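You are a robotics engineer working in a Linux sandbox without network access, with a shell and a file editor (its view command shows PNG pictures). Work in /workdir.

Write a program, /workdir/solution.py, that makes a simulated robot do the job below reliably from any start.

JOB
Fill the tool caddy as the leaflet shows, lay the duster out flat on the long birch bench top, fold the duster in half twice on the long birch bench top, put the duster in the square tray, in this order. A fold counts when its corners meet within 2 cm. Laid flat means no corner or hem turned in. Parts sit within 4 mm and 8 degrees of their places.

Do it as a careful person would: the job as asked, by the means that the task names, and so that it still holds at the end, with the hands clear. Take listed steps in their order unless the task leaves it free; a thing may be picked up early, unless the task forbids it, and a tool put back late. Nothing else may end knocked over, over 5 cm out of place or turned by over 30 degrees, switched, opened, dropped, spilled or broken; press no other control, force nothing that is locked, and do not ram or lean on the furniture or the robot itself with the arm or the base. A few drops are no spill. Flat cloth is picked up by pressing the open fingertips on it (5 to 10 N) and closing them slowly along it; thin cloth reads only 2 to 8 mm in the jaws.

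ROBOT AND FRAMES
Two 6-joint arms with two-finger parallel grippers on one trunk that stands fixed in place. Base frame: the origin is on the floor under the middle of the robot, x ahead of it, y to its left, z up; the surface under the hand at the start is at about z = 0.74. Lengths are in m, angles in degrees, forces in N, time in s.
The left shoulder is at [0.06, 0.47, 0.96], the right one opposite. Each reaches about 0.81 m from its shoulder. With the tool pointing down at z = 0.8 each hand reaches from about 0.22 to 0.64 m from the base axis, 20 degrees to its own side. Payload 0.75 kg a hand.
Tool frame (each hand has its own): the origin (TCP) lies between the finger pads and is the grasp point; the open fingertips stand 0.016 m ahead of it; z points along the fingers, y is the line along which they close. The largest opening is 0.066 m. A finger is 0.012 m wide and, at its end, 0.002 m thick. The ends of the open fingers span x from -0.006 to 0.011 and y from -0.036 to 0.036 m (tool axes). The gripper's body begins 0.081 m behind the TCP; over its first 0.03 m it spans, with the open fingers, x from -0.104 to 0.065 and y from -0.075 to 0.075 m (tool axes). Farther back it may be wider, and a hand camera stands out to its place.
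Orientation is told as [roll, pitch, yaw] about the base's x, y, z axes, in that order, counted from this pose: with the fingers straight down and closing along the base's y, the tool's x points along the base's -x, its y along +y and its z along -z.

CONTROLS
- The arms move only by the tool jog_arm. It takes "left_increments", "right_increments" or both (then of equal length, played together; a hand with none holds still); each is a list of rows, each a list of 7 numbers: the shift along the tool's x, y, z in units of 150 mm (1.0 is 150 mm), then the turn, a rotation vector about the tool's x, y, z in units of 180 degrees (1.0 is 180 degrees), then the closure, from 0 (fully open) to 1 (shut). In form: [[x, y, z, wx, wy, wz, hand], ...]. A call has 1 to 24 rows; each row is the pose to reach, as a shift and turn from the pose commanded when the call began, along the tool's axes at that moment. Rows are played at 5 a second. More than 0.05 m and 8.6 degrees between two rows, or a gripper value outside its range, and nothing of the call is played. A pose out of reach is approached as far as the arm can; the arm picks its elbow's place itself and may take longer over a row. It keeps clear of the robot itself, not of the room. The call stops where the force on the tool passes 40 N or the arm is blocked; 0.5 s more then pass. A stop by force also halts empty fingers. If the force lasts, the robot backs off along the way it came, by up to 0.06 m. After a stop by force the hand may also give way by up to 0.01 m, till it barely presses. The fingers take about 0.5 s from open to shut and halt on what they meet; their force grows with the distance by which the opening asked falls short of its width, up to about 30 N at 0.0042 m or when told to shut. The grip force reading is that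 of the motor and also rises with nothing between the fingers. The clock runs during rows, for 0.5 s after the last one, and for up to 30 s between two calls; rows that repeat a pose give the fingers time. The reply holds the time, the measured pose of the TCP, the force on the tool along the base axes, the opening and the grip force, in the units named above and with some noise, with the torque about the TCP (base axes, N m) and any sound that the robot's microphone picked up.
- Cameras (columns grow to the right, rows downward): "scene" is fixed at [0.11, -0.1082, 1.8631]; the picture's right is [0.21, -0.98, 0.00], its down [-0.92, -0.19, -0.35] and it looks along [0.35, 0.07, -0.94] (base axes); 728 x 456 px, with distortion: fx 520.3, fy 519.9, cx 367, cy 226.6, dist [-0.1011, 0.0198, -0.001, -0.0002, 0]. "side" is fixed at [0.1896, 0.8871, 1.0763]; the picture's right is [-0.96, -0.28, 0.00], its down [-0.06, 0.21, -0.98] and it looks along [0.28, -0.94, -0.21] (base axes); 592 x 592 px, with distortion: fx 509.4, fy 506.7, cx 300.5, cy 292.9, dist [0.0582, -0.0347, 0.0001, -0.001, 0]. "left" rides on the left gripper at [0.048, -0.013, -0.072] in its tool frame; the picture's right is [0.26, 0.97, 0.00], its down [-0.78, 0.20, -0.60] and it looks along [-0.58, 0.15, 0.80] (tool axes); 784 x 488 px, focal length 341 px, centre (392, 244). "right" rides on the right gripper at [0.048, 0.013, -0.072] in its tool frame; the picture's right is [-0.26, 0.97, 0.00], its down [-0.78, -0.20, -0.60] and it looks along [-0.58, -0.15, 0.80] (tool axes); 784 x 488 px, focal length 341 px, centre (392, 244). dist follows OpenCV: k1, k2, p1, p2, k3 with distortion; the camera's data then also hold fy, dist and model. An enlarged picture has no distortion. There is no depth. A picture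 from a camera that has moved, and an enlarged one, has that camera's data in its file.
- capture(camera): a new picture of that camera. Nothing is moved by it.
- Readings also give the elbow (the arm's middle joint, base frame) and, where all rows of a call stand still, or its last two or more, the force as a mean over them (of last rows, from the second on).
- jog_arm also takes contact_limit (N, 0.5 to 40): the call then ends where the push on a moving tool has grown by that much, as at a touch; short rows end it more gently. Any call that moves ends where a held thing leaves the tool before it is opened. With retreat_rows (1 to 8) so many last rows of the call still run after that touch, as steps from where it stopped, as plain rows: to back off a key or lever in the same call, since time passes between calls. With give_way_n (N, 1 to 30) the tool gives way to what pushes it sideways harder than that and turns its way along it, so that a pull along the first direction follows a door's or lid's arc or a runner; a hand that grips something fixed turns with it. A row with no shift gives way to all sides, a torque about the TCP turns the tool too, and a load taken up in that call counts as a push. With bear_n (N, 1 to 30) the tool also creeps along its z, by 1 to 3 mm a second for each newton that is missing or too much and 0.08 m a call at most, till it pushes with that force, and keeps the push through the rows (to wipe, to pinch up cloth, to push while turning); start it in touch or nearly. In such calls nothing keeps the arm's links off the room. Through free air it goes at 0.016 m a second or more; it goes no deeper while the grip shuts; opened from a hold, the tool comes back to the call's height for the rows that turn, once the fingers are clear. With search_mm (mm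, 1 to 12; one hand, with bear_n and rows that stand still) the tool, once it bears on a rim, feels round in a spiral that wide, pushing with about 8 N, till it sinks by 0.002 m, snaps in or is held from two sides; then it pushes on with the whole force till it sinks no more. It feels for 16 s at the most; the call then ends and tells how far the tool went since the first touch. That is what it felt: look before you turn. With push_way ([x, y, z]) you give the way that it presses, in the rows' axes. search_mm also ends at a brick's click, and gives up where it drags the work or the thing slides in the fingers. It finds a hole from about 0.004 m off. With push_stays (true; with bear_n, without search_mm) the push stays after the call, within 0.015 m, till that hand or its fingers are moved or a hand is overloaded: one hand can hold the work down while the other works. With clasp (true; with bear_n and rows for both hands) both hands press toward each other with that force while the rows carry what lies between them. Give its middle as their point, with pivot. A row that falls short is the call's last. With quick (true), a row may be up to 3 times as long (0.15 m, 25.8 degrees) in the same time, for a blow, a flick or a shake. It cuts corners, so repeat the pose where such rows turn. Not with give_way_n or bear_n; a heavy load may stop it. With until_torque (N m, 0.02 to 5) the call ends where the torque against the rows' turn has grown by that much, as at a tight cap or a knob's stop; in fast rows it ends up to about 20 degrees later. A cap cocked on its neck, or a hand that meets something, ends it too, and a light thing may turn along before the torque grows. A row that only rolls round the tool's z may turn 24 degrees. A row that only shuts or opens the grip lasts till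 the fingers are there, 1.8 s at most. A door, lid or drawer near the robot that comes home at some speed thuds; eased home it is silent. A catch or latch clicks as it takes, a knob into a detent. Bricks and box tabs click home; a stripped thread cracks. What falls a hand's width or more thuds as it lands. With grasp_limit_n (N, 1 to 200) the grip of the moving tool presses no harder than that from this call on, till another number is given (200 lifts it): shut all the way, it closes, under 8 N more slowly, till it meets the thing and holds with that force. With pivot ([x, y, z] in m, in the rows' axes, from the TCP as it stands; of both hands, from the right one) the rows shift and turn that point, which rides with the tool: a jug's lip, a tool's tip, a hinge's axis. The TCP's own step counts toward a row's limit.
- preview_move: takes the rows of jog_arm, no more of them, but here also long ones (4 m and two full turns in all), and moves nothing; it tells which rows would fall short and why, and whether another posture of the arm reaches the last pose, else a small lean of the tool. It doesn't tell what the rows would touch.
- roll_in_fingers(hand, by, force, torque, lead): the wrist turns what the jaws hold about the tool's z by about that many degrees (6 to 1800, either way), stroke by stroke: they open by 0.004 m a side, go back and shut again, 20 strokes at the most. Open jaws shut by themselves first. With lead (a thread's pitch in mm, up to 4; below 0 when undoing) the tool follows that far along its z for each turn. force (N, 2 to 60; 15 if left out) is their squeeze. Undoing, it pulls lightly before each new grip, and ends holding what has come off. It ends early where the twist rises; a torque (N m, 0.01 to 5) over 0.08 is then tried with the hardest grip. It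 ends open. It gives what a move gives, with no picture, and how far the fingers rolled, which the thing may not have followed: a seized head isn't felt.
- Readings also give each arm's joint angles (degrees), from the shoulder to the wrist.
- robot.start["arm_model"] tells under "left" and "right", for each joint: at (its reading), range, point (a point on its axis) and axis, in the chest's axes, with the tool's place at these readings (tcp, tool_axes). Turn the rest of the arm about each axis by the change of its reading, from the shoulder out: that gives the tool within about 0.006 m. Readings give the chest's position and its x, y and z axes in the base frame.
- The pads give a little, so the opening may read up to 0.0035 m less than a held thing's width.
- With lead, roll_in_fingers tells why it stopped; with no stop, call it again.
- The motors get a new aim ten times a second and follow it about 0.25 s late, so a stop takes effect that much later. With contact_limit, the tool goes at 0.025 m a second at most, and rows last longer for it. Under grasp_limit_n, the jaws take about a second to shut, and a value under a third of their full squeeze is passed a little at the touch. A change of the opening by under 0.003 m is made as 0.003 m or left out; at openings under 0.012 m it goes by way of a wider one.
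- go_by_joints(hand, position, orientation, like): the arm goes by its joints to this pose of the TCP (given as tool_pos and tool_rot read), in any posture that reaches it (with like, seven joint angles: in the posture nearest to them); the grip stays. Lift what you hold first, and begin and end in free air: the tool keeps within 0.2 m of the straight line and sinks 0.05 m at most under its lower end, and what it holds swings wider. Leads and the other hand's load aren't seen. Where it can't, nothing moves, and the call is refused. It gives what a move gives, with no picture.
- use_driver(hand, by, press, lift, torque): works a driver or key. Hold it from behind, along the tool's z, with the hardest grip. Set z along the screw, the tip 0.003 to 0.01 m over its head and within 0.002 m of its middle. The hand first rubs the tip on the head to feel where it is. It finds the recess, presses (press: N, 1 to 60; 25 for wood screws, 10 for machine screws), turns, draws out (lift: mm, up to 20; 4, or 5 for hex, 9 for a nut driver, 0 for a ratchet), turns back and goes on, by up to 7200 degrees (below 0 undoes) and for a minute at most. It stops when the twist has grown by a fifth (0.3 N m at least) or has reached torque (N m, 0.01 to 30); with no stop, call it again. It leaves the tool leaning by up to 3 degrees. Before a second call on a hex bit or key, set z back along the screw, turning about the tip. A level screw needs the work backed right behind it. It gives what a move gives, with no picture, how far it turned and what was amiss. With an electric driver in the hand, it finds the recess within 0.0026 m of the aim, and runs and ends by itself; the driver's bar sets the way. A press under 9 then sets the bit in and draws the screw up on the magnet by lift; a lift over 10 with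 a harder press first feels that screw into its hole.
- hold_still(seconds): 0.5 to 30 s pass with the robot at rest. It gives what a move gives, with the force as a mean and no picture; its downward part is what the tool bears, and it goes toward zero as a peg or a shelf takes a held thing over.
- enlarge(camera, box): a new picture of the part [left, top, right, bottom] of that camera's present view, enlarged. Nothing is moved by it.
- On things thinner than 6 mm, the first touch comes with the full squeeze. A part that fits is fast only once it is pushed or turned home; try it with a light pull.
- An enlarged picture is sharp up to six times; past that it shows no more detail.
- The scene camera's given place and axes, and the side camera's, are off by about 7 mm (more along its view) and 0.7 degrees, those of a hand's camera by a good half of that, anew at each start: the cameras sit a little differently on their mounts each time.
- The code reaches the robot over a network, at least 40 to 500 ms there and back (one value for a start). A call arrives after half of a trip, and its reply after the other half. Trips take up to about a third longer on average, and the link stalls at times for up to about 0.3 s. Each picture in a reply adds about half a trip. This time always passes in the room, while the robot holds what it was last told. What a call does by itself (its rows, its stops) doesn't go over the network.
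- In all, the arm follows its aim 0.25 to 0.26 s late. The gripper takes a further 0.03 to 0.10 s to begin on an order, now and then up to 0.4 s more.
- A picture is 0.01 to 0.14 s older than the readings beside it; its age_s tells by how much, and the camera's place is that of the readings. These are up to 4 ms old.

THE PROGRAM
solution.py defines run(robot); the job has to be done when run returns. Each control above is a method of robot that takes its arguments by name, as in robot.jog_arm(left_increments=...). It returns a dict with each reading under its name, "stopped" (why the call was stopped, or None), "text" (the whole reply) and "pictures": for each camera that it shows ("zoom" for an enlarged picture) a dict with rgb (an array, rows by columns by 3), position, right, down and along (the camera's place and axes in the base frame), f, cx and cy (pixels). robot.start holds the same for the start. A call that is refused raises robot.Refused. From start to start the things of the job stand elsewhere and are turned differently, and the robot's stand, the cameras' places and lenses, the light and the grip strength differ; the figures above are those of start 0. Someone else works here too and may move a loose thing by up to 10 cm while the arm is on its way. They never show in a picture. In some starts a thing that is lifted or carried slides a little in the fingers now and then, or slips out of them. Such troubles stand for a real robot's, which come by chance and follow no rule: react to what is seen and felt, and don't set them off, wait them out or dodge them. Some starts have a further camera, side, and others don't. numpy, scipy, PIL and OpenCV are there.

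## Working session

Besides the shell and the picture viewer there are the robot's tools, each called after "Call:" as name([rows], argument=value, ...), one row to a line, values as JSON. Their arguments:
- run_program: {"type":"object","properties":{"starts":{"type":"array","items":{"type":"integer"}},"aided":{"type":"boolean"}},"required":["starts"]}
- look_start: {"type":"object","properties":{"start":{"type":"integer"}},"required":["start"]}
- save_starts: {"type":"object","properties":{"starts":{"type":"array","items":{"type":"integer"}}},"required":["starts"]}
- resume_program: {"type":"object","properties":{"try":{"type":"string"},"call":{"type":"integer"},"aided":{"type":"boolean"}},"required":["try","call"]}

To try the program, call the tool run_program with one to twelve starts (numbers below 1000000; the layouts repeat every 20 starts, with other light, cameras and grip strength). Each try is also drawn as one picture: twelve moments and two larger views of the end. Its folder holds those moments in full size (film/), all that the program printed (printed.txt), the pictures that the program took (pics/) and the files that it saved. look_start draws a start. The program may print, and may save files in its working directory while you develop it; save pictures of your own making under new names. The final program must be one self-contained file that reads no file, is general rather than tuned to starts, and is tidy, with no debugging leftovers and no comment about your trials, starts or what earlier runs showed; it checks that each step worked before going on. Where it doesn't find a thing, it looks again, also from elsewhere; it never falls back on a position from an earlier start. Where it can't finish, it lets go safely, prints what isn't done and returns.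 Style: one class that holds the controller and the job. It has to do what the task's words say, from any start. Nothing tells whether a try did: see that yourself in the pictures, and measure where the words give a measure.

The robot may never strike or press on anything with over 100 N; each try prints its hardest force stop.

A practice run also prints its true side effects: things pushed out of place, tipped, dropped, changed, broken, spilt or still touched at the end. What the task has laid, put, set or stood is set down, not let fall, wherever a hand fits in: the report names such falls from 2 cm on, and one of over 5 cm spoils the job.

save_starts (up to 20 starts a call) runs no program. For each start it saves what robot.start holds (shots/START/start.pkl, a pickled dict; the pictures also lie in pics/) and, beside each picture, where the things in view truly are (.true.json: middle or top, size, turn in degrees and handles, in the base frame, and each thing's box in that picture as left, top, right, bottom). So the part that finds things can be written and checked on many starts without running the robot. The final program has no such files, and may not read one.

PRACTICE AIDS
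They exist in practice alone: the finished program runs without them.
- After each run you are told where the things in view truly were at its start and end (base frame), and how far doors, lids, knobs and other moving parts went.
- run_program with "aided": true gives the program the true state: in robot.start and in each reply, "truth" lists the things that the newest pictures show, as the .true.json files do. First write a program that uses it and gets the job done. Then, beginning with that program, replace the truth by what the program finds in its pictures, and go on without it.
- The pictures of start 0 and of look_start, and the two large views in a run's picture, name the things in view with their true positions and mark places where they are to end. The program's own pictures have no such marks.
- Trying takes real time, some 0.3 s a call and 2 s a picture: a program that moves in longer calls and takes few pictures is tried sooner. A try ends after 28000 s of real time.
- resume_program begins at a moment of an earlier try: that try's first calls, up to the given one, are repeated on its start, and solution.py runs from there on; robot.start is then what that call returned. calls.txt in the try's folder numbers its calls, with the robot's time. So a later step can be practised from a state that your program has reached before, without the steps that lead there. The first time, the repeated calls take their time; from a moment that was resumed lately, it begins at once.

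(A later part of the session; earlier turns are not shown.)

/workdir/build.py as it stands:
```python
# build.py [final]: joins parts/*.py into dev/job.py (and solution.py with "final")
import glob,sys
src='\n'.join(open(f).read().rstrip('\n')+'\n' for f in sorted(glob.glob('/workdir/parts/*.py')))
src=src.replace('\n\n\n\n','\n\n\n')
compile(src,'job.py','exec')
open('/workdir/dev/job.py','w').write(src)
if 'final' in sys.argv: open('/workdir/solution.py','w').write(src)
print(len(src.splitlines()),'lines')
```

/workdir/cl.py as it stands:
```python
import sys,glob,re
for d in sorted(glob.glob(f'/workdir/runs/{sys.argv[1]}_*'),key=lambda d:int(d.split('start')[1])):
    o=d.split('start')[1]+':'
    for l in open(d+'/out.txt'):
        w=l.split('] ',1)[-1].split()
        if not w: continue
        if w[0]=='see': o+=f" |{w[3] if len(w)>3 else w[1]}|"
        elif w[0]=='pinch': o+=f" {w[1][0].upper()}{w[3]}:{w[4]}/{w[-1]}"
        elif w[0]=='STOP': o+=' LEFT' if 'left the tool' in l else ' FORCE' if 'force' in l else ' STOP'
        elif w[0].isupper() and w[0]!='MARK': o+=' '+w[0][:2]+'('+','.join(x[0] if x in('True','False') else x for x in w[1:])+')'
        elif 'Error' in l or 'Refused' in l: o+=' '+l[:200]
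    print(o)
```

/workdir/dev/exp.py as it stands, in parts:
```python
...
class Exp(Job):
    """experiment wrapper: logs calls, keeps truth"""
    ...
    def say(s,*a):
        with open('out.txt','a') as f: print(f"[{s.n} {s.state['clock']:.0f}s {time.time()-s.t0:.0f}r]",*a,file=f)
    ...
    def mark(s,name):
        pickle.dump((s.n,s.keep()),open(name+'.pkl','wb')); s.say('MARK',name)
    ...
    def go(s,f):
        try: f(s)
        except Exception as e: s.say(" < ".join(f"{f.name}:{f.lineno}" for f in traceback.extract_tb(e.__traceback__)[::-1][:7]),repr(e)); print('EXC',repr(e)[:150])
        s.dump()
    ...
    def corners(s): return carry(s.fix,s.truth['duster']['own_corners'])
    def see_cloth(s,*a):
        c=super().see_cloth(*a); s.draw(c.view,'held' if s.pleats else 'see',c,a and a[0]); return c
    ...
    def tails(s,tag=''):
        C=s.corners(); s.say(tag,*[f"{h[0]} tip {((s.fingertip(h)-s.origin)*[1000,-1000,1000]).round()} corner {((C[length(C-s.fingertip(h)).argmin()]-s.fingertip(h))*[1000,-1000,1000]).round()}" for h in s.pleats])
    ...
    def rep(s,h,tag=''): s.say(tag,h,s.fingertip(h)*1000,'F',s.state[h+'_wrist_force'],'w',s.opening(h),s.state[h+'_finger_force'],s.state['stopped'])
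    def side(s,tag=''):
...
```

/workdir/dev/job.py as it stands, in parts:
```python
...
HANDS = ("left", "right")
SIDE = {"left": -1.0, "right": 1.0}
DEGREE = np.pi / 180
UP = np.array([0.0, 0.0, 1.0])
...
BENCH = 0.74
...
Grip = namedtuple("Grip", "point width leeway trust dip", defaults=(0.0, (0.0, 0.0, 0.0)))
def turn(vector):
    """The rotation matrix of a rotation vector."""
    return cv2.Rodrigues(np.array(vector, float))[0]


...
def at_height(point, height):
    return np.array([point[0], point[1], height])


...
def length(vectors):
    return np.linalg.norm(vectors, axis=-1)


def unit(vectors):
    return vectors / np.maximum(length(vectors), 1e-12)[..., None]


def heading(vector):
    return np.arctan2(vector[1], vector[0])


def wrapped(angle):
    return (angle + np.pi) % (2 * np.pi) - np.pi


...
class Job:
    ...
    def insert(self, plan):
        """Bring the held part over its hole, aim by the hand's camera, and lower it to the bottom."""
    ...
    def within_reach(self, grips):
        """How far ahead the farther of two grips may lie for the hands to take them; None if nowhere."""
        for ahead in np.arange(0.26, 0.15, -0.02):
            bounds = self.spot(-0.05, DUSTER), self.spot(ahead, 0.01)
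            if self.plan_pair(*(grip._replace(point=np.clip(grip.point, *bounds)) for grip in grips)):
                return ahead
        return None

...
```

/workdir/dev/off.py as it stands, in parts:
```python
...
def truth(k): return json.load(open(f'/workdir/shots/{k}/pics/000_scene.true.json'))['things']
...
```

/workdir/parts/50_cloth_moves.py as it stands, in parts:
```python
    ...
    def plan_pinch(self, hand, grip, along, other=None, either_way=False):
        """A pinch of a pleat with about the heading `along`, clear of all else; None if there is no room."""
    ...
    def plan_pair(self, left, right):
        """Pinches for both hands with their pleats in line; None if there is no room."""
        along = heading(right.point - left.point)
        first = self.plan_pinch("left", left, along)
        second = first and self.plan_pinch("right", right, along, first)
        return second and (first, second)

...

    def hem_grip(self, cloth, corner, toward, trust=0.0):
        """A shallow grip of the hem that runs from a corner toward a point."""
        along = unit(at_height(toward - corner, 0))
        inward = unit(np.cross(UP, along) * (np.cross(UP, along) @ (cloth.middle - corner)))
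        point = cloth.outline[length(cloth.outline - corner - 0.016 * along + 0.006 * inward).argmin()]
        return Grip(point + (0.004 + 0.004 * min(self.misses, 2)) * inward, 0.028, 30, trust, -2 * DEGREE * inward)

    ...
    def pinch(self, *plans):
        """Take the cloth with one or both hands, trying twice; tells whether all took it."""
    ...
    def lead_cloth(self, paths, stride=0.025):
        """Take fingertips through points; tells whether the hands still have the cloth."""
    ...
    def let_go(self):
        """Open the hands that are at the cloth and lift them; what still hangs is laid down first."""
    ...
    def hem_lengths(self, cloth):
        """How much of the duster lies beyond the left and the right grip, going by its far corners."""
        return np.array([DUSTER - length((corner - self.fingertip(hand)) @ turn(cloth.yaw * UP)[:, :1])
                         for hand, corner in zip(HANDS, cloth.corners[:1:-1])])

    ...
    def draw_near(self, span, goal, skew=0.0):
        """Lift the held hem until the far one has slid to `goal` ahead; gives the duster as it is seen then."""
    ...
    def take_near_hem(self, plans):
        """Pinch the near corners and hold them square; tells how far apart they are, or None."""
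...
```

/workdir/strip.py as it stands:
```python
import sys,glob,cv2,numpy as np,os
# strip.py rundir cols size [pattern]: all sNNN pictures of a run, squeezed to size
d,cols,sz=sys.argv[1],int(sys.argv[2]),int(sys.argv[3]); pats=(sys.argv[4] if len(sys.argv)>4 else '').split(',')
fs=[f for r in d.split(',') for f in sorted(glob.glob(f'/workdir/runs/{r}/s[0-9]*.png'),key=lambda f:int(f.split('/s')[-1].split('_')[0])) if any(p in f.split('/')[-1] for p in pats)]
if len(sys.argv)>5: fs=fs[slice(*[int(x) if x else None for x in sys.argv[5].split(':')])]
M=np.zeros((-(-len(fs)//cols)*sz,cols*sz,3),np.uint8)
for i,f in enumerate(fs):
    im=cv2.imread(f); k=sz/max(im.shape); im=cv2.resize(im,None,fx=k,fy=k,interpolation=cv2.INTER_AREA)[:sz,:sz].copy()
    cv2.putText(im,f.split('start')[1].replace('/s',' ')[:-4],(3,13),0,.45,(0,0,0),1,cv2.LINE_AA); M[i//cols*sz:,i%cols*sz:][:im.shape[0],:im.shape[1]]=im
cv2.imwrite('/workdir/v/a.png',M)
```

```bash
cd /workdir && python cl.py 034; python grid.py 034 0.3 see
```

```text
0: |0.27| DR(1.1,1.0) R3:36/2.2 |0.44| SP(2.2,1.0,1.0) LEFT L3:50/1.8 R1:121/4.0 |0.44| SP(1.8,0.9,1.0) L2:5/2.0 R0:13/0.0 R0:20/1.4 |0.42| SP(1.0,0.9,0.8) L2:9/1.6 R1:20/1.6 |0.84| SM(0,3) |0.84| SM(3,0) |0.86| SM(0,0) |0.85| SM(1,1) |0.85| FE(2.7,0.2) LEFT L2:24/1.6 R1:14/1.0 |0.75| SP(2.1,0.3,0.9) L3:11/1.6 R0:27/1.4 |0.98| SM(0,0) |0.97| FO() L3:6/1.6 R0:9/0.6 |0.5| FO() R3:44/1.6 |0.26| PU() R3:45/2.4 |0.41|
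1: |0.26| DR(0.7,0.6) R2:33/2.2 |0.53| SP(1.5,0.6,0.0) L2:19/4.6 R1:15/2.2 |0.75| FE(2.2,0.16) LEFT L2:24/7.7 R1:28/2.0 |0.47| SP(2.2,0.4,0.9) L2:38/3.5 R1:39/2.0 |0.51| SP(1.4,0.2,1.0) L3:13/0.0 R0:8/1.5 L3:17/1.8 |0.84| SM(1,2) |0.87| SM(0,3) |0.87| SM(3,0) |0.88| FE(2.8,0.16) LEFT L2:30/2.4 R1:10/0.0 R1:12/1.1 |0.6| SP(3.2,1.0,1.0) LEFT L3:20/2.0 R0:21/1.1 |0.88| SM(1,2) |0.89| SM(0,3) |0.97| SM(0,0) |0.97| SM(1,1) |0.97| FO() L3:16/2.2 R0:8/0.9 |0.5| FO() |0.5| PU() R1:56/4.0 |0.47|
4: |0.26| DR(1.0,0.8) R2:17/2.0 |0.37| DR(1.1,0.8) R0:16/1.8 |0.42| SP(1.8,0.9,0.0) L0:17/3.2 R3:17/4.0 |0.7| SP(1.0,0.9,0.2) LEFT L0:18/1.3 R3:41/1.6 |0.96| FO() LEFT L0:21/2.0 R3:16/0.0 R3:16/1.7 |0.49| FO() R1:55/1.6 |0.3| PU() R0:55/2.1 |0.31|
13: |0.27| DR(1.0,0.9) R2:47/1.5 |0.51| SP(1.9,0.9,0.0) L2:38/3.7 R1:29/1.8 |0.79| SM(1,2) |0.79| SM(0,3) |0.79| SM(2,1) |0.79| SM(3,0) |0.8| SP(2.8,0.7,1.0) LEFT L3:16/2.0 R0:14/0.0 R0:17/1.8 |0.87| SM(1,2) |0.97| SM(2,2) |0.97| FO() L3:5/1.5 R0:16/1.5 |0.51| FO() FORCE R3:20/0.0 R3:18/3.0 |0.25| PU() R2:17/1.5 |0.3|
(528, 2106, 3)
```

View /workdir/v/a.png

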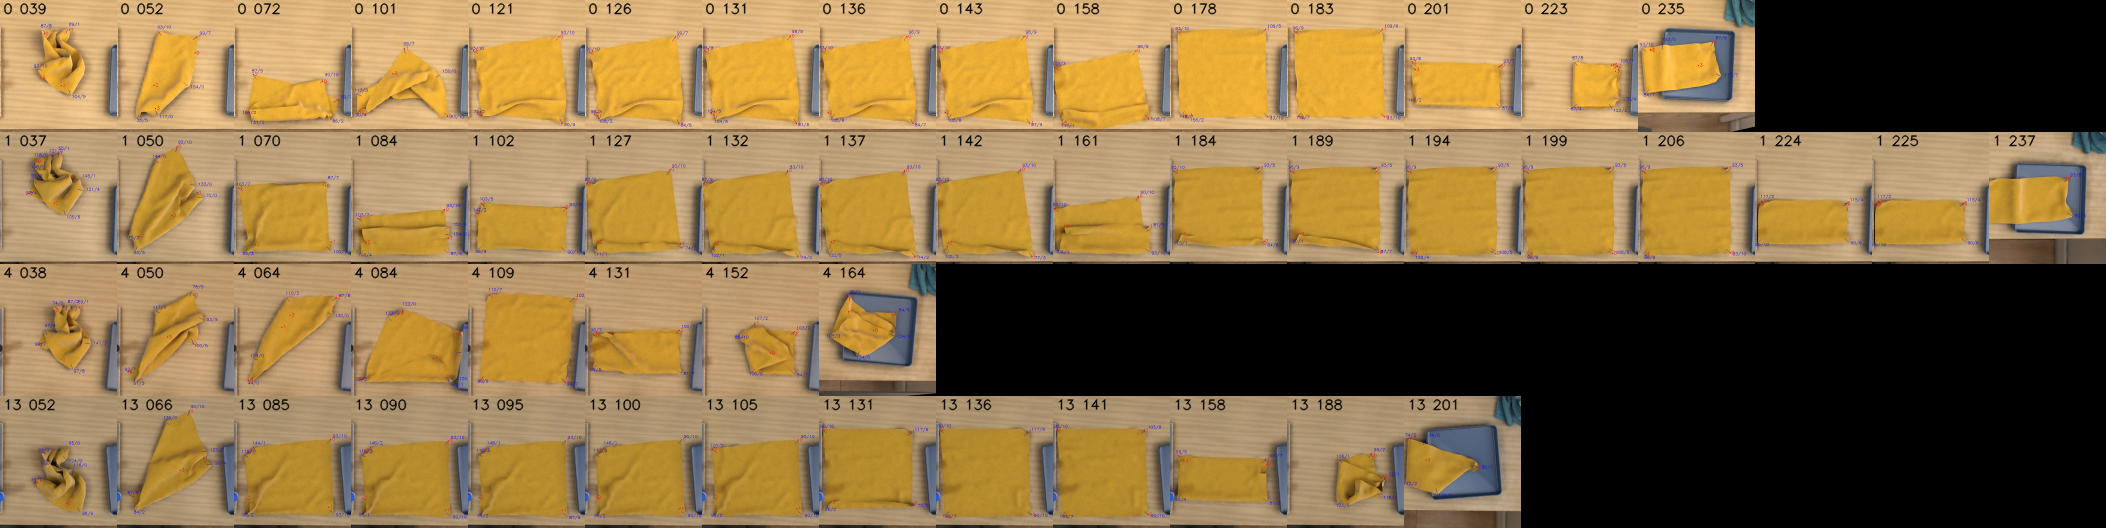

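```bash
cd /workdir && for k in 0 1 4 13; do echo "== $k"; sed -n '/MARK flat/,$p' runs/034_start$k/out.txt | grep -v "side" | cut -c1-250; sed -n '/MARK flat/,$p' runs/034_start$k/out.txt | grep "see\|held" | cut -c1-250; done; python strip.py 034_start0 6 340 "" -18:
```

```text
== 0
[183 443s 600r] MARK flat
[183 443s 600r] FOLDA
[189 466s 623r] pinch left corner 3 6 lean 2/0 w 1.6
[189 466s 623r] pinch right corner 0 9 lean 2/0 w 0.6
[191 467s 625r] hems [20.3 17.5]
[196 476s 642r] fold1 l tip [171.  17.   7.] corner [ 0. -6. -3.] r tip [170. 277.   5.] corner [ 0. 10. -3.]
[201 488s 654r] MARK f1
[201 488s 654r] FOLDB
[207 507s 682r] pinch right corner 3 44 lean 2/0 w 1.6
[219 521s 717r]  right [ 402.8 -294.   753.7] F [0.7, 0.9, 3.8] w 0.0016 30.3 None
[223 530s 725r] MARK f2
[223 530s 725r] PUT
[227 547s 749r] pinch right corner 3 45 lean 0/0 w 2.4
[235 564s 781r] MARK end
[191 467s 625r] held 0.79 open 0.94 top 0.764 [[-3, 293, 10], [283, 293, 1], [278, -2, 1], [1, 15, 8]] quad [[43, 40], [4, 279], [285, 296], [281, -2]] sides [241 282 298 242] gaps [13  9  6  6]
[193 470s 630r] held 0.58 open 0.8 top 0.854 [[-13, 294, 99], [224, 291, 1], [220, -4, 1], [-10, 11, 101]] quad [[53, 32], [5, 291], [226, 294], [224, -4]] sides [264 220 297 174] gaps [14 13  6  6]
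[195 471s 633r] held 0.4 open 0.68 top 0.895 [[-12, 292, 140], [186, 294, 1], [187, -1, 1], [-10, 11, 142]] quad [[65, 29], [42, 290], [187, 296], [192, -2]] sides [262 146 298 131] gaps [14 15  5  7]
[201 488s 654r] see 0.48 open 0.5 top 0.759 [[177, 289, 7], [183, 296, 1], [192, -1, 1], [166, 9, 8]] quad [[50, -8], [39, 292], [185, 297], [194, -4]] sides [300 146 301 144] gaps [12  4  4  4]
[223 530s 725r] see 0.25 open 0.26 top 0.764 [[180, 274, 2], [183, 281, 1], [178, 293, 16], [161, 286, 1]] quad [[38, 143], [35, 297], [184, 301], [194, 146]] sides [154 149 155 156] gaps [ 3 21  7  4]
[235 564s 781r] see 0.4 open 0.41 top 0.769 [[177, 299, 1], [180, 297, 1], [202, 503, 15], [125, 456, 7]] quad [[31, 279], [70, 534], [205, 507], [184, 263]] sides [258 138 245 154] gaps [ 3 18  2  6]
== 1
[206 570s 675r] MARK flat
[206 570s 675r] FOLDA
[212 600s 706r] pinch left corner 3 16 lean 35/-15 w 2.2
[212 600s 706r] pinch right corner 0 8 lean 7/0 w 0.9
[214 603s 713r] hems [21.8 24.3]
[219 614s 730r] fold1 l tip [138.   6.  10.] corner [-1. -4.  8.] r tip [149. 261.  10.] corner [-5.  9. -1.]
[224 627s 743r] MARK f1
[224 627s 743r] FOLDB
[225 627s 744r] MARK f2
[225 627s 744r] PUT
[229 642s 762r] pinch right corner 1 56 lean 0/0 w 4.0
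[237 662s 797r] MARK end
[214 603s 713r] held 0.9 open 0.96 top 0.759 [[-12, 271, 1], [261, 256, 6], [249, -24, 1], [-24, 7, 19]] quad [[-20, -21], [-25, 275], [263, 268], [253, -25]] sides [296 288 293 273] gaps [ 7 17  8  6]
[216 607s 718r] held 0.77 open 0.71 top 0.888 [[-20, 286, 133], [192, 267, 6], [176, -16, 1], [-16, 21, 148]] quad [[-35, 2], [-51, 324], [196, 278], [180, -18]] sides [322 251 296 215] gaps [10 11  9  5]
[218 608s 722r] held 0.69 open 0.61 top 0.914 [[-18, 286, 160], [167, 270, 6], [151, -13, 1], [-12, 18, 169]] quad [[-33, 1], [-52, 332], [170, 280], [155, -15]] sides [332 227 295 188] gaps [11  6  8  5]
[224 627s 743r] see 0.49 open 0.5 top 0.762 [[162, 275, 12], [160, 274, 1], [159, -14, 1], [169, -7, 1]] quad [[25, -22], [29, 284], [173, 280], [173, -22]] sides [306 144 302 148] gaps [ 3  6 12 15]
[225 627s 744r] see 0.49 open 0.5 top 0.762 [[162, 275, 12], [160, 274, 1], [159, -14, 1], [169, -7, 1]] quad [[25, -22], [29, 284], [173, 280], [173, -22]] sides [306 144 302 148] gaps [ 3  6 12 15]
[237 662s 797r] see 0.44 open 0.47 top 0.77 [[172, 523, 9], [163, 521, 5], [158, 246, 1], [166, 253, 1]] quad [[19, 258], [32, 541], [176, 526], [170, 256]] sides [284 145 270 151] gaps [ 4 11  7  5]
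== 4
[109 256s 365r] MARK flat
[109 256s 365r] FOLDA
[114 284s 395r] STOP stopped in row 4 (right hand): the held thing left the tool; the commanded pose is now the measured one
[114 284s 395r] pinch left corner 0 21 lean 2/0 w 2.0
[114 284s 395r] pinch right corner 3 16 lean 2/0 w 0.0
[119 298s 415r] pinch right corner 3 16 lean 2/0 w 1.7
[121 299s 418r] hems [15.4 26. ]
[126 308s 441r] fold1 l tip [159.  15.  14.] corner [ -1. -16.  -3.] r tip [156. 272.   7.] corner [-0.  8. 10.]
[131 320s 454r] MARK f1
[131 320s 454r] FOLDB
[136 338s 476r] pinch right corner 1 55 lean 2/0 w 1.6
[148 352s 514r]  right [ 398.7 -283.8  754. ] F [1.0, 0.4, 3.1] w 0.0014 8.4 None
[152 360s 522r] MARK f2
[152 360s 522r] PUT
[156 378s 547r] pinch right corner 0 55 lean 0/0 w 2.1
[164 395s 576r] MARK end
[114 284s 395r] STOP stopped in row 4 (right hand): the held thing left the tool; the commanded pose is now the measured one
[121 299s 418r] held 0.81 open 0.95 top 0.765 [[-1, 3, 7], [273, 36, 18], [260, 320, 1], [-8, 292, 22]] quad [[74, 13], [-17, 293], [265, 322], [285, 28]] sides [294 284 294 212] gaps [14 17  7 13]
[123 302s 424r] held 0.62 open 0.79 top 0.867 [[-18, 3, 114], [204, 13, 18], [209, 296, 1], [-7, 288, 124]] quad [[47, 4], [-16, 305], [215, 297], [215, 3]] sides [308 231 294 168] gaps [ 6 27  6 13]
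[125 303s 427r] held 0.46 open 0.66 top 0.908 [[-18, 3, 156], [159, 3, 18], [179, 286, 1], [-6, 287, 166]] quad [[40, -3], [5, 305], [182, 288], [172, -6]] sides [310 178 294 132] gaps [12  2  6 14]
[131 320s 454r] see 0.46 open 0.49 top 0.765 [[161, 5, 19], [166, -1, 7], [177, 286, 1], [168, 281, 5]] quad [[42, -4], [34, 292], [183, 288], [173, -8]] sides [297 149 296 130] gaps [7 4 7 9]
[152 360s 522r] see 0.27 open 0.3 top 0.78 [[102, 200, 3], [202, 148, 1], [173, 280, 1], [165, 276, 4]] quad [[33, 123], [31, 281], [179, 280], [202, 92]] sides [158 148 189 172] gaps [13  3  6 30]
[164 395s 576r] see 0.29 open 0.31 top 0.786 [[77, 432, 6], [140, 347, 27], [188, 343, 25], [132, 493, 33]] quad [[46, 280], [-29, 444], [131, 516], [195, 338]] sides [180 176 189 160] gaps [12 39 10 12]
== 13
[141 387s 426r] MARK flat
[141 387s 426r] FOLDA
[146 407s 442r] pinch left corner 3 5 lean 2/0 w 1.5
[146 407s 442r] pinch right corner 0 16 lean 2/0 w 1.5
[148 408s 446r] hems [17.7 21.2]
[153 420s 467r] fold1 l tip [182.  19.  10.] corner [-0. -1. -1.] r tip [177. 275.   5.] corner [-8. 15. -4.]
[158 438s 488r] MARK f1
[158 438s 488r] FOLDB
[163 452s 498r] STOP stopped in row 8 (right hand): the force on the tool passed its limit at 40 N (the readings are from after the stop); the commanded pose is now the measured one
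[165 456s 509r] pinch right corner 3 20 lean 21/15 w 0.0
[172 475s 539r] pinch right corner 3 18 lean 21/15 w 3.0
[184 494s 600r]  right [ 411.1 -243.   754.4] F [0.7, 1.7, 3.6] w 0.003 5.4 None
[188 504s 610r] MARK f2
[188 504s 610r] PUT
[193 520s 630r] pinch right corner 2 17 lean 0/0 w 1.5
[201 539s 670r] MARK end
[148 408s 446r] held 0.92 open 0.97 top 0.762 [[-14, 283, 4], [269, 278, 1], [267, -16, 1], [-14, 10, 9]] quad [[-27, 35], [-19, 273], [273, 283], [268, -19]] sides [238 292 301 301] gaps [12 17  7  4]
[150 411s 452r] held 0.86 open 0.82 top 0.849 [[-14, 295, 94], [228, 283, 1], [222, -8, 1], [-14, 18, 98]] quad [[-50, 44], [-41, 302], [232, 288], [223, -9]] sides [258 273 296 278] gaps [12 16  7  4]
[152 414s 457r] held 0.79 open 0.71 top 0.891 [[-12, 297, 134], [194, 289, 1], [196, -2, 1], [-13, 18, 139]] quad [[-54, 40], [-54, 310], [196, 293], [197, -3]] sides [270 251 296 255] gaps [11 15  6  4]
[158 438s 488r] see 0.49 open 0.51 top 0.757 [[172, 293, 5], [189, 290, 1], [202, -2, 1], [183, 18, 7]] quad [[55, -8], [43, 296], [192, 296], [203, -3]] sides [304 148 299 147] gaps [5 4 7 3]
[188 504s 610r] see 0.23 open 0.25 top 0.789 [[199, 257, 8], [208, 252, 1], [133, 291, 8], [119, 299, 5]] quad [[29, 143], [68, 302], [213, 256], [186, 130]] sides [164 152 129 158] gaps [ 8 18  7 14]
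[201 539s 670r] see 0.3 open 0.3 top 0.788 [[207, 274, 1], [206, 260, 1], [115, 488, 22], [135, 322, 1]] quad [[61, 239], [7, 378], [126, 503], [215, 264]] sides [149 173 255 156] gaps [15 25 12  9]
```

View /workdir/v/a.png

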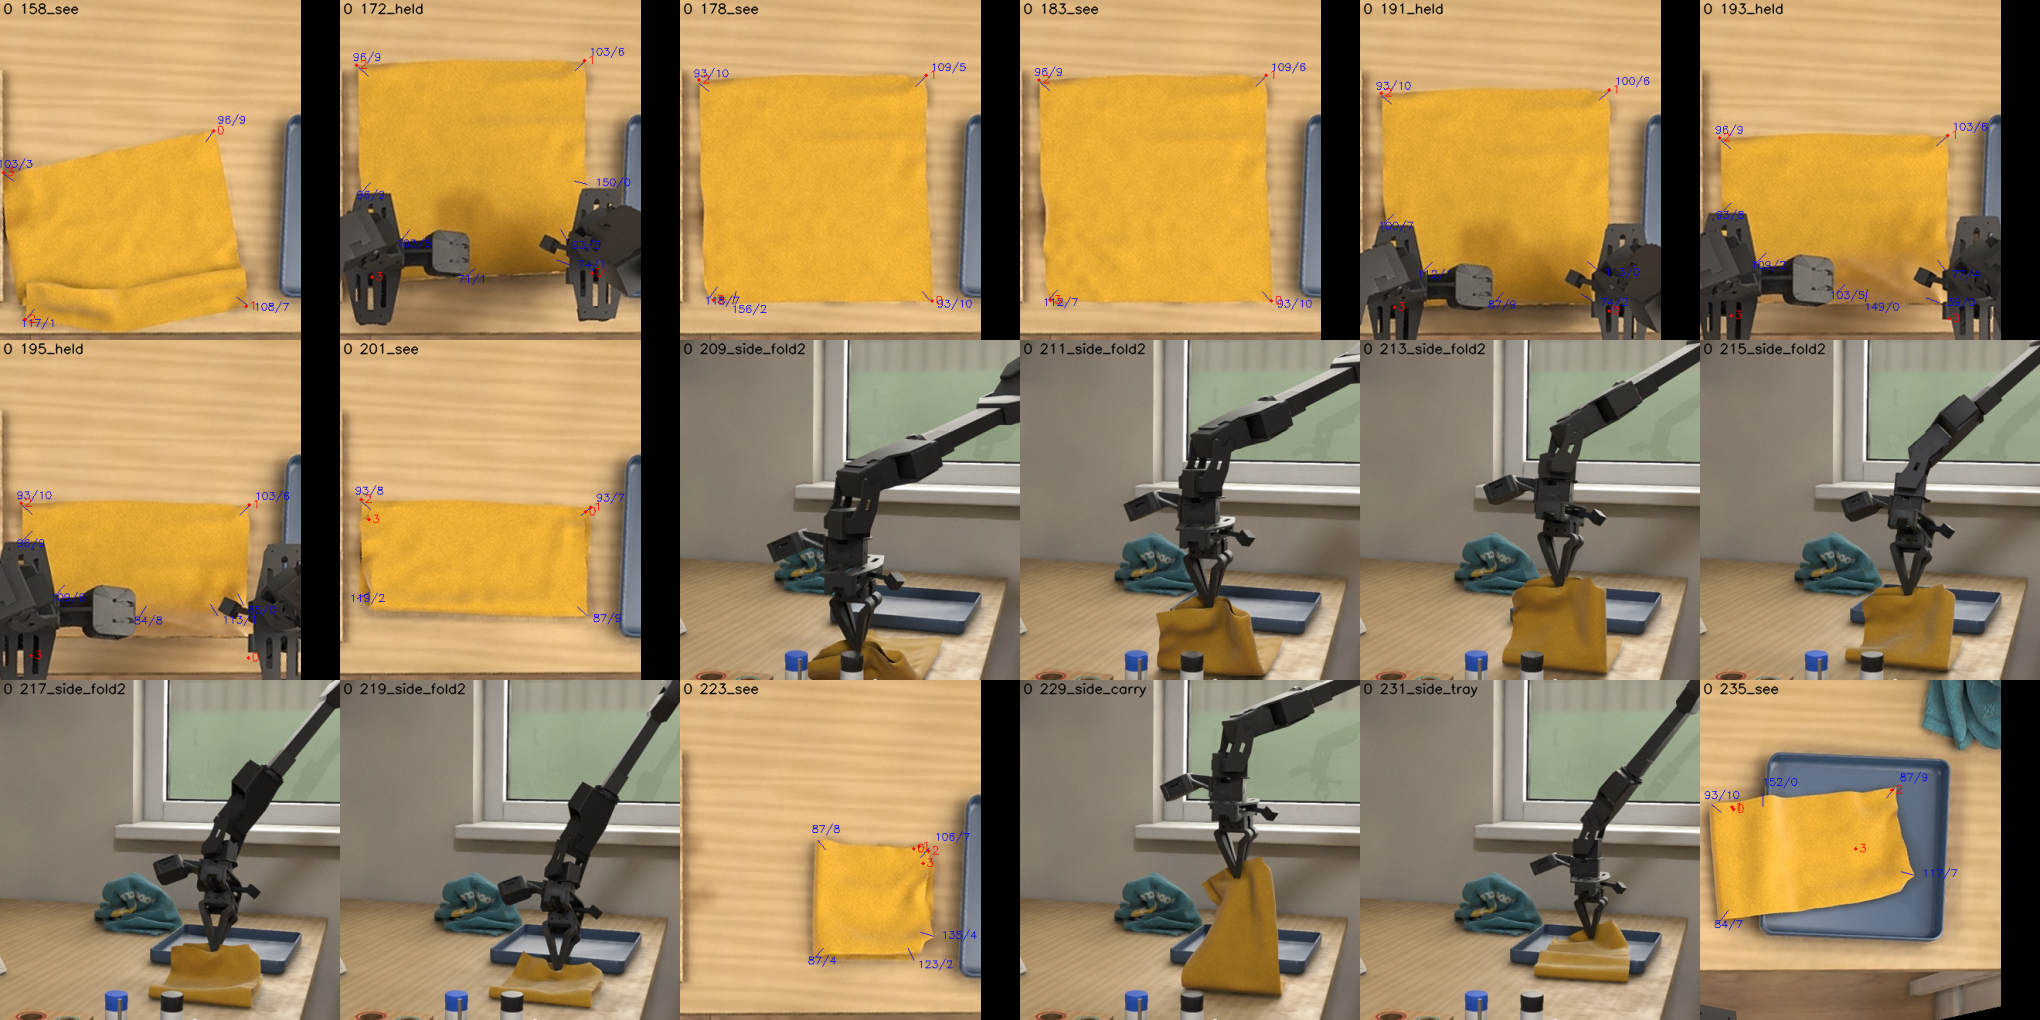

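```bash
cd /workdir && cp -r parts dev/parts_034 && python - <<'E'
p='parts/50_cloth_moves.py'; s=open(p).read()
s=s.replace('''    def hem_grip(self, cloth, corner, toward, trust=0.0):''','''    def hem_grip(self, cloth, corner, toward, trust=0.0, inset=0.016):''')
s=s.replace("corner - 0.016 * along + 0.006 * inward","corner - inset * along + 0.006 * inward")
open(p,'w').write(s)
E
cat > parts/70_fold.py <<'E'

    # ---- Folding the duster and putting it away ----

    def fold_away(self, cloth, inset=0.045):
        """Take the near hem, draw the far half within reach, and lay the hem on the far one."""
        plans = self.plan_pair(*(self.hem_grip(cloth, *cloth.corners[pair], inset=inset) for pair in ([0, 1], [1, 0])))
        goal = self.within_reach([self.hem_grip(cloth, *cloth.corners[pair]) for pair in ([3, 2], [2, 3])])
        span = plans and self.take_near_hem(plans)
        if span and self.lead_cloth({plan.hand: [plan.point + (-0.012, 0, 0.012)] for plan in plans}):
            hems = self.hem_lengths(self.see_cloth())
            self.say('hems', hems * 1000)
            cloth = self.draw_near(span, min(goal or 0.16, 0.19), hems[1] - hems[0])
            if cloth:
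                far_right, far_left = cloth.corners[2:]
                along = unit(far_right - far_left)
                onward = np.cross(UP, along)
                for short, height in ((0.14, 0.11), (0.095, 0.1), (0.04, 0.062), (0.002, 0.02), (-0.004, 0.009)):
                    self.lead_cloth({hand: [(far_left + far_right) / 2 + SIDE[hand] * span / 2 * along
                                            - (hem + short) * onward + height * UP]
                                     for hand, hem in zip(HANDS, hems)}, 0.015)
                    if height < 0.07: self.side('fold1')
                self.tails('fold1')
        self.let_go()

    def fold_across(self, cloth, inset=0.07, hem=0.022):
        """Take the middle of the strip's right end and lay it on the left end."""
        far_right, far_left = cloth.corners[2:]
        onward = unit(far_left - far_right)
        inward = np.cross(UP, onward)
        start = cloth.outline[length(cloth.outline - far_right - inset * inward + 0.006 * onward).argmin()]
        grip = Grip(start + 0.008 * onward, 0.032, 15, 0.0, -3 * DEGREE * onward)
        plan = self.plan_pinch("right", grip, heading(onward) + np.pi / 2, either_way=True)
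        if not plan:
            return
        if self.pinch(plan):
            end = far_left + inset * inward - hem * onward
            self.lead_cloth({"right": [end - short * onward + height * UP for short, height in (
                (0.24, 0.025), (0.18, 0.09), (0.13, 0.11))]}, 0.015)
            self.side('fold2')
            self.see_cloth()
            for short, height, tilt in ((0.07, 0.085, 20), (0.025, 0.05, 30), (0.0, 0.014, 30)):
                plan.tilt = tilt * DEGREE * np.cross(UP, onward)
                self.lead_cloth({"right": [end - short * onward + height * UP]}, 0.015)
                self.side('fold2')
            self.rep('right')
        self.let_go()

    def put_away(self, cloth):
        """Take the folded duster by its last fold and draw it into the tray."""
        start, end = cloth.corners[[0, 3]].mean(0), cloth.corners[1:3].mean(0)
        onward = unit(end - start)
        plan = self.plan_pinch("right", Grip(end - 0.014 * onward, 0.044, 15, 0.0, 4 * DEGREE * onward), heading(onward) + np.pi / 2, either_way=True)
        if not plan:
            return
        if self.pinch(plan):
            way = turn(((heading(self.tray[:, 0]) + np.pi / 4) % (np.pi / 2) - np.pi / 4) * UP) @ [0, -1, 0]
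            self.lead_cloth({"right": [plan.point - 0.02 * onward + 0.07 * UP, plan.point - 0.05 * onward + 0.17 * UP]}, 0.02)
            self.side('carry')
            plan.yaw += wrapped(heading(way) - heading(onward))
            for ahead, height in ((-0.07, 0.17), (-0.05, 0.125), (0.01, 0.08), (0.05, 0.02)):
                self.lead_cloth({"right": [at_height(self.tray[:3, 3] + ahead * way, BENCH + height)]}, 0.02)
                self.side('tray')
        self.let_go()
E
python build.py
cat >> dev/exp.py <<'E'
def meet(s,tag=''):
    C=s.corners(); D=length(C[:,None]-C)*1000
    s.say('MEET',tag,*[f'{a}{b}:{D[a,b]:.0f}' for a in range(4) for b in range(a) if D[a,b]<120],'open',s.truth['duster']['lies_open'],((C-s.origin)*[1000,-1000,1000]).round().astype(int).tolist())
Exp.meet=meet
E
cat > solution.py <<'E'
import sys; sys.path.insert(0,'/workdir/dev')
from exp import *
def main(s):
    s.sides=True
    c=s.see_cloth()
    s.say('FOLDA'); s.fold_away(c); c=s.see_cloth(); s.mark('f1'); s.meet('f1')
    s.say('FOLDB'); s.fold_across(c); c=s.see_cloth(); s.mark('f2'); s.meet('f2')
    s.say('PUT'); s.put_away(c); c=s.see_cloth(s.tray[:3,3],.2); s.mark('end'); s.meet('end')
def run(robot): Exp(robot,'/workdir/runs/034_start0/flat.pkl').go(main)
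E
```

```text
1540 lines
```

Call:
resume_program(try="runs/034_start0", call=183, aided=true)

```text
start 0: the program ran to its end; ended at 584 s after 71 calls; force stops 0; side effects: none; picture: runs/035_start0/film.png
truly, at the start (base frame, m): parts tube middle [0.394, 0.044, 0.783], turned 16.0 degrees; parts tube middle [0.456, 0.061, 0.783], turned 40.0 degrees; parts tube middle [0.456, 0.205, 0.783], turned 17.0 degrees; parts tube middle [0.387, 0.169, 0.783], turned -112.0 degrees; gear oil dropper middle [0.342, 0.16, 0.789], turned -168.0 degrees; round pin punch middle [0.43, 0.13, 0.791], turned -90.0 degrees; duster middle [0.494, -0.188, 0.756], its own corners [[0.578, -0.139, 0.741], [0.59, -0.223, 0.748], [0.405, -0.196, 0.741], [0.432, -0.128, 0.741]], 27% lying open; long birch bench top top [0.67, -0.16, 0.74], turned -90.0 degrees; square tray top [0.413, -0.469, 0.744], turned -93.0 degrees; tool caddy middle [0.535, 0.13, 0.766], turned -90.0 degrees; caddy board middle [0.45, 0.13, 0.744], turned -90.0 degrees
truly, at the end (base frame, m): parts tube middle [0.393, 0.045, 0.783], turned 15.0 degrees; parts tube middle [0.456, 0.061, 0.783], turned 43.0 degrees; parts tube middle [0.456, 0.206, 0.783], turned 17.0 degrees; parts tube middle [0.387, 0.17, 0.783], turned -112.0 degrees; gear oil dropper middle [0.342, 0.161, 0.789], turned -168.0 degrees; round pin punch middle [0.43, 0.131, 0.791], turned -90.0 degrees; duster middle [0.398, -0.484, 0.754], its own corners [[0.45, -0.393, 0.746], [0.461, -0.41, 0.756], [0.442, -0.432, 0.745], [0.426, -0.413, 0.745]], 24% lying open; long birch bench top top [0.67, -0.16, 0.74], turned -90.0 degrees; square tray top [0.413, -0.469, 0.744], turned -93.0 degrees
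```

```bash
cd /workdir; d=$(ls -d runs/035*); grep -v "side\|MARK" $d/out.txt | cut -c1-250; python strip.py $(basename $d) 7 290 ""
```

```text
[184 443s 1r] FOLDA
[190 464s 17r] STOP stopped in row 13 (right hand): the held thing left the tool; the commanded pose is now the measured one
[192 466s 21r] pinch left corner 3 42 lean 7/0 w 0.0
[192 466s 21r] pinch right corner 0 39 lean 7/15 w 1.8
[199 479s 37r] pinch left corner 3 41 lean 7/0 w 1.8
[201 480s 40r] hems [31.2 17. ]
[213 495s 81r] fold1 l tip [168.  28.  10.] corner [-12. -33.  10.] r tip [190. 231.   9.] corner [ 6. 25. 13.]
[218 506s 97r] MEET f1 10:13 32:31 open 0.5 [[197, 264, 6], [192, 275, 1], [199, -20, 1], [176, -16, 22]]
[218 506s 97r] FOLDB
[223 524s 117r] pinch right corner 1 62 lean 3/180 w 6.4
[232 535s 140r]  right [422.9 -17.7 756.6] F [1.0, -0.3, 5.1] w 0.0018 29.7 None
[236 544s 149r] MEET f2 10:18 20:17 21:30 30:6 31:16 32:16 open 0.26 [[195, -19, 16], [185, -8, 26], [201, -16, 1], [191, -16, 13]]
[236 544s 149r] PUT
[240 561s 171r] pinch right corner 1 117 lean 4/0 w 3.4
[254 584s 212r] MEET end 10:23 20:40 21:31 30:31 31:37 32:25 open 0.24 [[160, 373, 6], [171, 390, 16], [152, 412, 5], [136, 393, 5]]
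```

View /workdir/v/a.png

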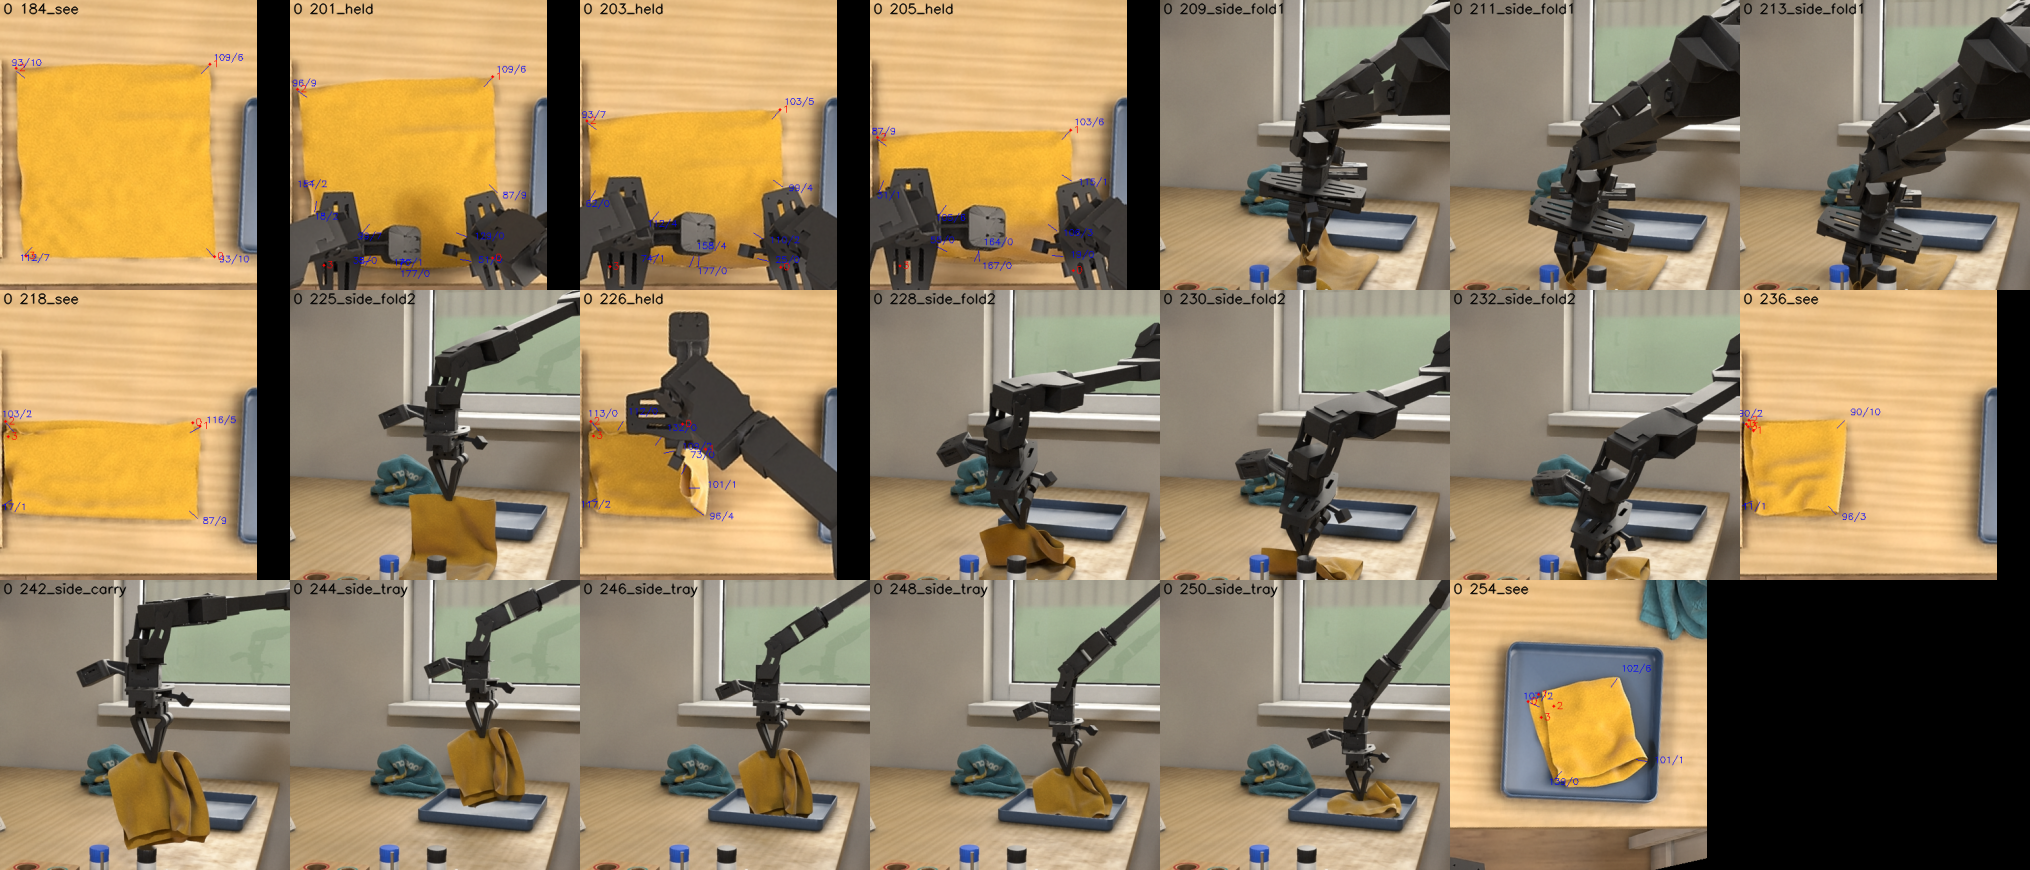

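```bash
cd /workdir && grep "\] see\|\] held\|side" runs/035_start0/out.txt | cut -c1-200; python strip.py 035_start0 4 500 "201,205,218,236"
```

```text
[184 443s 1r] see 0.96 open 0.97 top 0.753 [[10, 296, 1], [302, 289, 1], [295, -5, 1], [10, 10, 1]] quad [[7, 4], [9, 299], [304, 291], [297, -6]] sides [295 295 297 290] gaps [7 3 7 6]
[201 480s 40r] held 0.72 open 0.92 top 0.786 [[7, 278, 29], [282, 278, 1], [263, -18, 1], [-4, 22, 39]] quad [[-11, 78], [-7, 245], [284, 281], [269, -18]] sides [167 293 300 295] gaps [7 5 7 7]
[203 482s 45r] held 0.53 open 0.8 top 0.867 [[-7, 275, 113], [232, 274, 1], [215, -19, 1], [-6, 16, 120]] quad [[-5, 75], [-5, 256], [234, 277], [221, -20]] sides [181 240 297 245] gaps [9 4 5 7]
[205 484s 49r] held 0.41 open 0.7 top 0.905 [[-12, 279, 145], [201, 275, 1], [190, -17, 1], [-5, 16, 156]] quad [[2, 72], [1, 263], [202, 278], [195, -19]] sides [191 202 297 214] gaps [8 4 5 6]
[209 491s 65r] side fold1 [[150, 261, 69], [190, 275, 1], [195, -19, 1], [115, -1, 82]]
[211 493s 73r] side fold1 [[189, 259, 32], [191, 275, 1], [195, -19, 1], [152, -2, 35]]
[213 495s 81r] side fold1 [[196, 257, 22], [192, 275, 1], [199, -19, 1], [155, -5, 20]]
[218 506s 97r] see 0.48 open 0.5 top 0.762 [[197, 264, 6], [192, 275, 1], [199, -20, 1], [176, -16, 22]] quad [[59, -26], [50, 271], [201, 276], [201, -26]] sides [297 151 302 142] gaps [11  3  9  8]
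[225 528s 125r] side fold2 [[196, 126, 120], [159, 163, 88], [199, -12, 1], [177, -8, 22]]
[226 528s 126r] held 0.22 open 0.31 top 0.865 [[196, 127, 120], [158, 162, 87], [199, -12, 1], [177, -8, 22]] quad [[61, -21], [52, 158], [180, 133], [203, -18]] sides [179 130 153 142] gaps [11  4 30
[228 531s 131r] side fold2 [[187, 44, 78], [142, 105, 51], [199, -12, 1], [177, -8, 22]]
[230 533s 136r] side fold2 [[193, 22, 59], [155, 67, 39], [199, -12, 1], [179, -8, 22]]
[232 535s 140r] side fold2 [[194, -8, 33], [159, 35, 33], [201, -16, 1], [188, -16, 15]]
[236 544s 149r] see 0.24 open 0.26 top 0.77 [[195, -19, 16], [185, -8, 26], [201, -16, 1], [191, -16, 13]] quad [[56, -25], [56, 124], [204, 133], [202, -26]] sides [148 148 159 146] gaps [15  7  4  4
[242 564s 179r] side carry [[155, 36, 39], [150, 21, 60], [155, 90, 28], [137, 68, 29]]
[244 569s 187r] side tray [[149, 344, 38], [145, 327, 61], [149, 395, 26], [130, 374, 29]]
[246 571s 191r] side tray [[150, 362, 5], [146, 350, 17], [161, 411, 5], [133, 390, 9]]
[248 573s 197r] side tray [[159, 374, 6], [168, 381, 13], [152, 413, 5], [137, 395, 5]]
[250 575s 203r] side tray [[160, 374, 6], [169, 387, 13], [152, 413, 5], [137, 394, 5]]
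[254 584s 212r] see 0.24 open 0.24 top 0.788 [[160, 373, 6], [171, 390, 16], [152, 412, 5], [136, 393, 5]] quad [[17, 419], [54, 558], [205, 509], [166, 369]] sides [145 159 145 157] gaps [20 14 10 10
```

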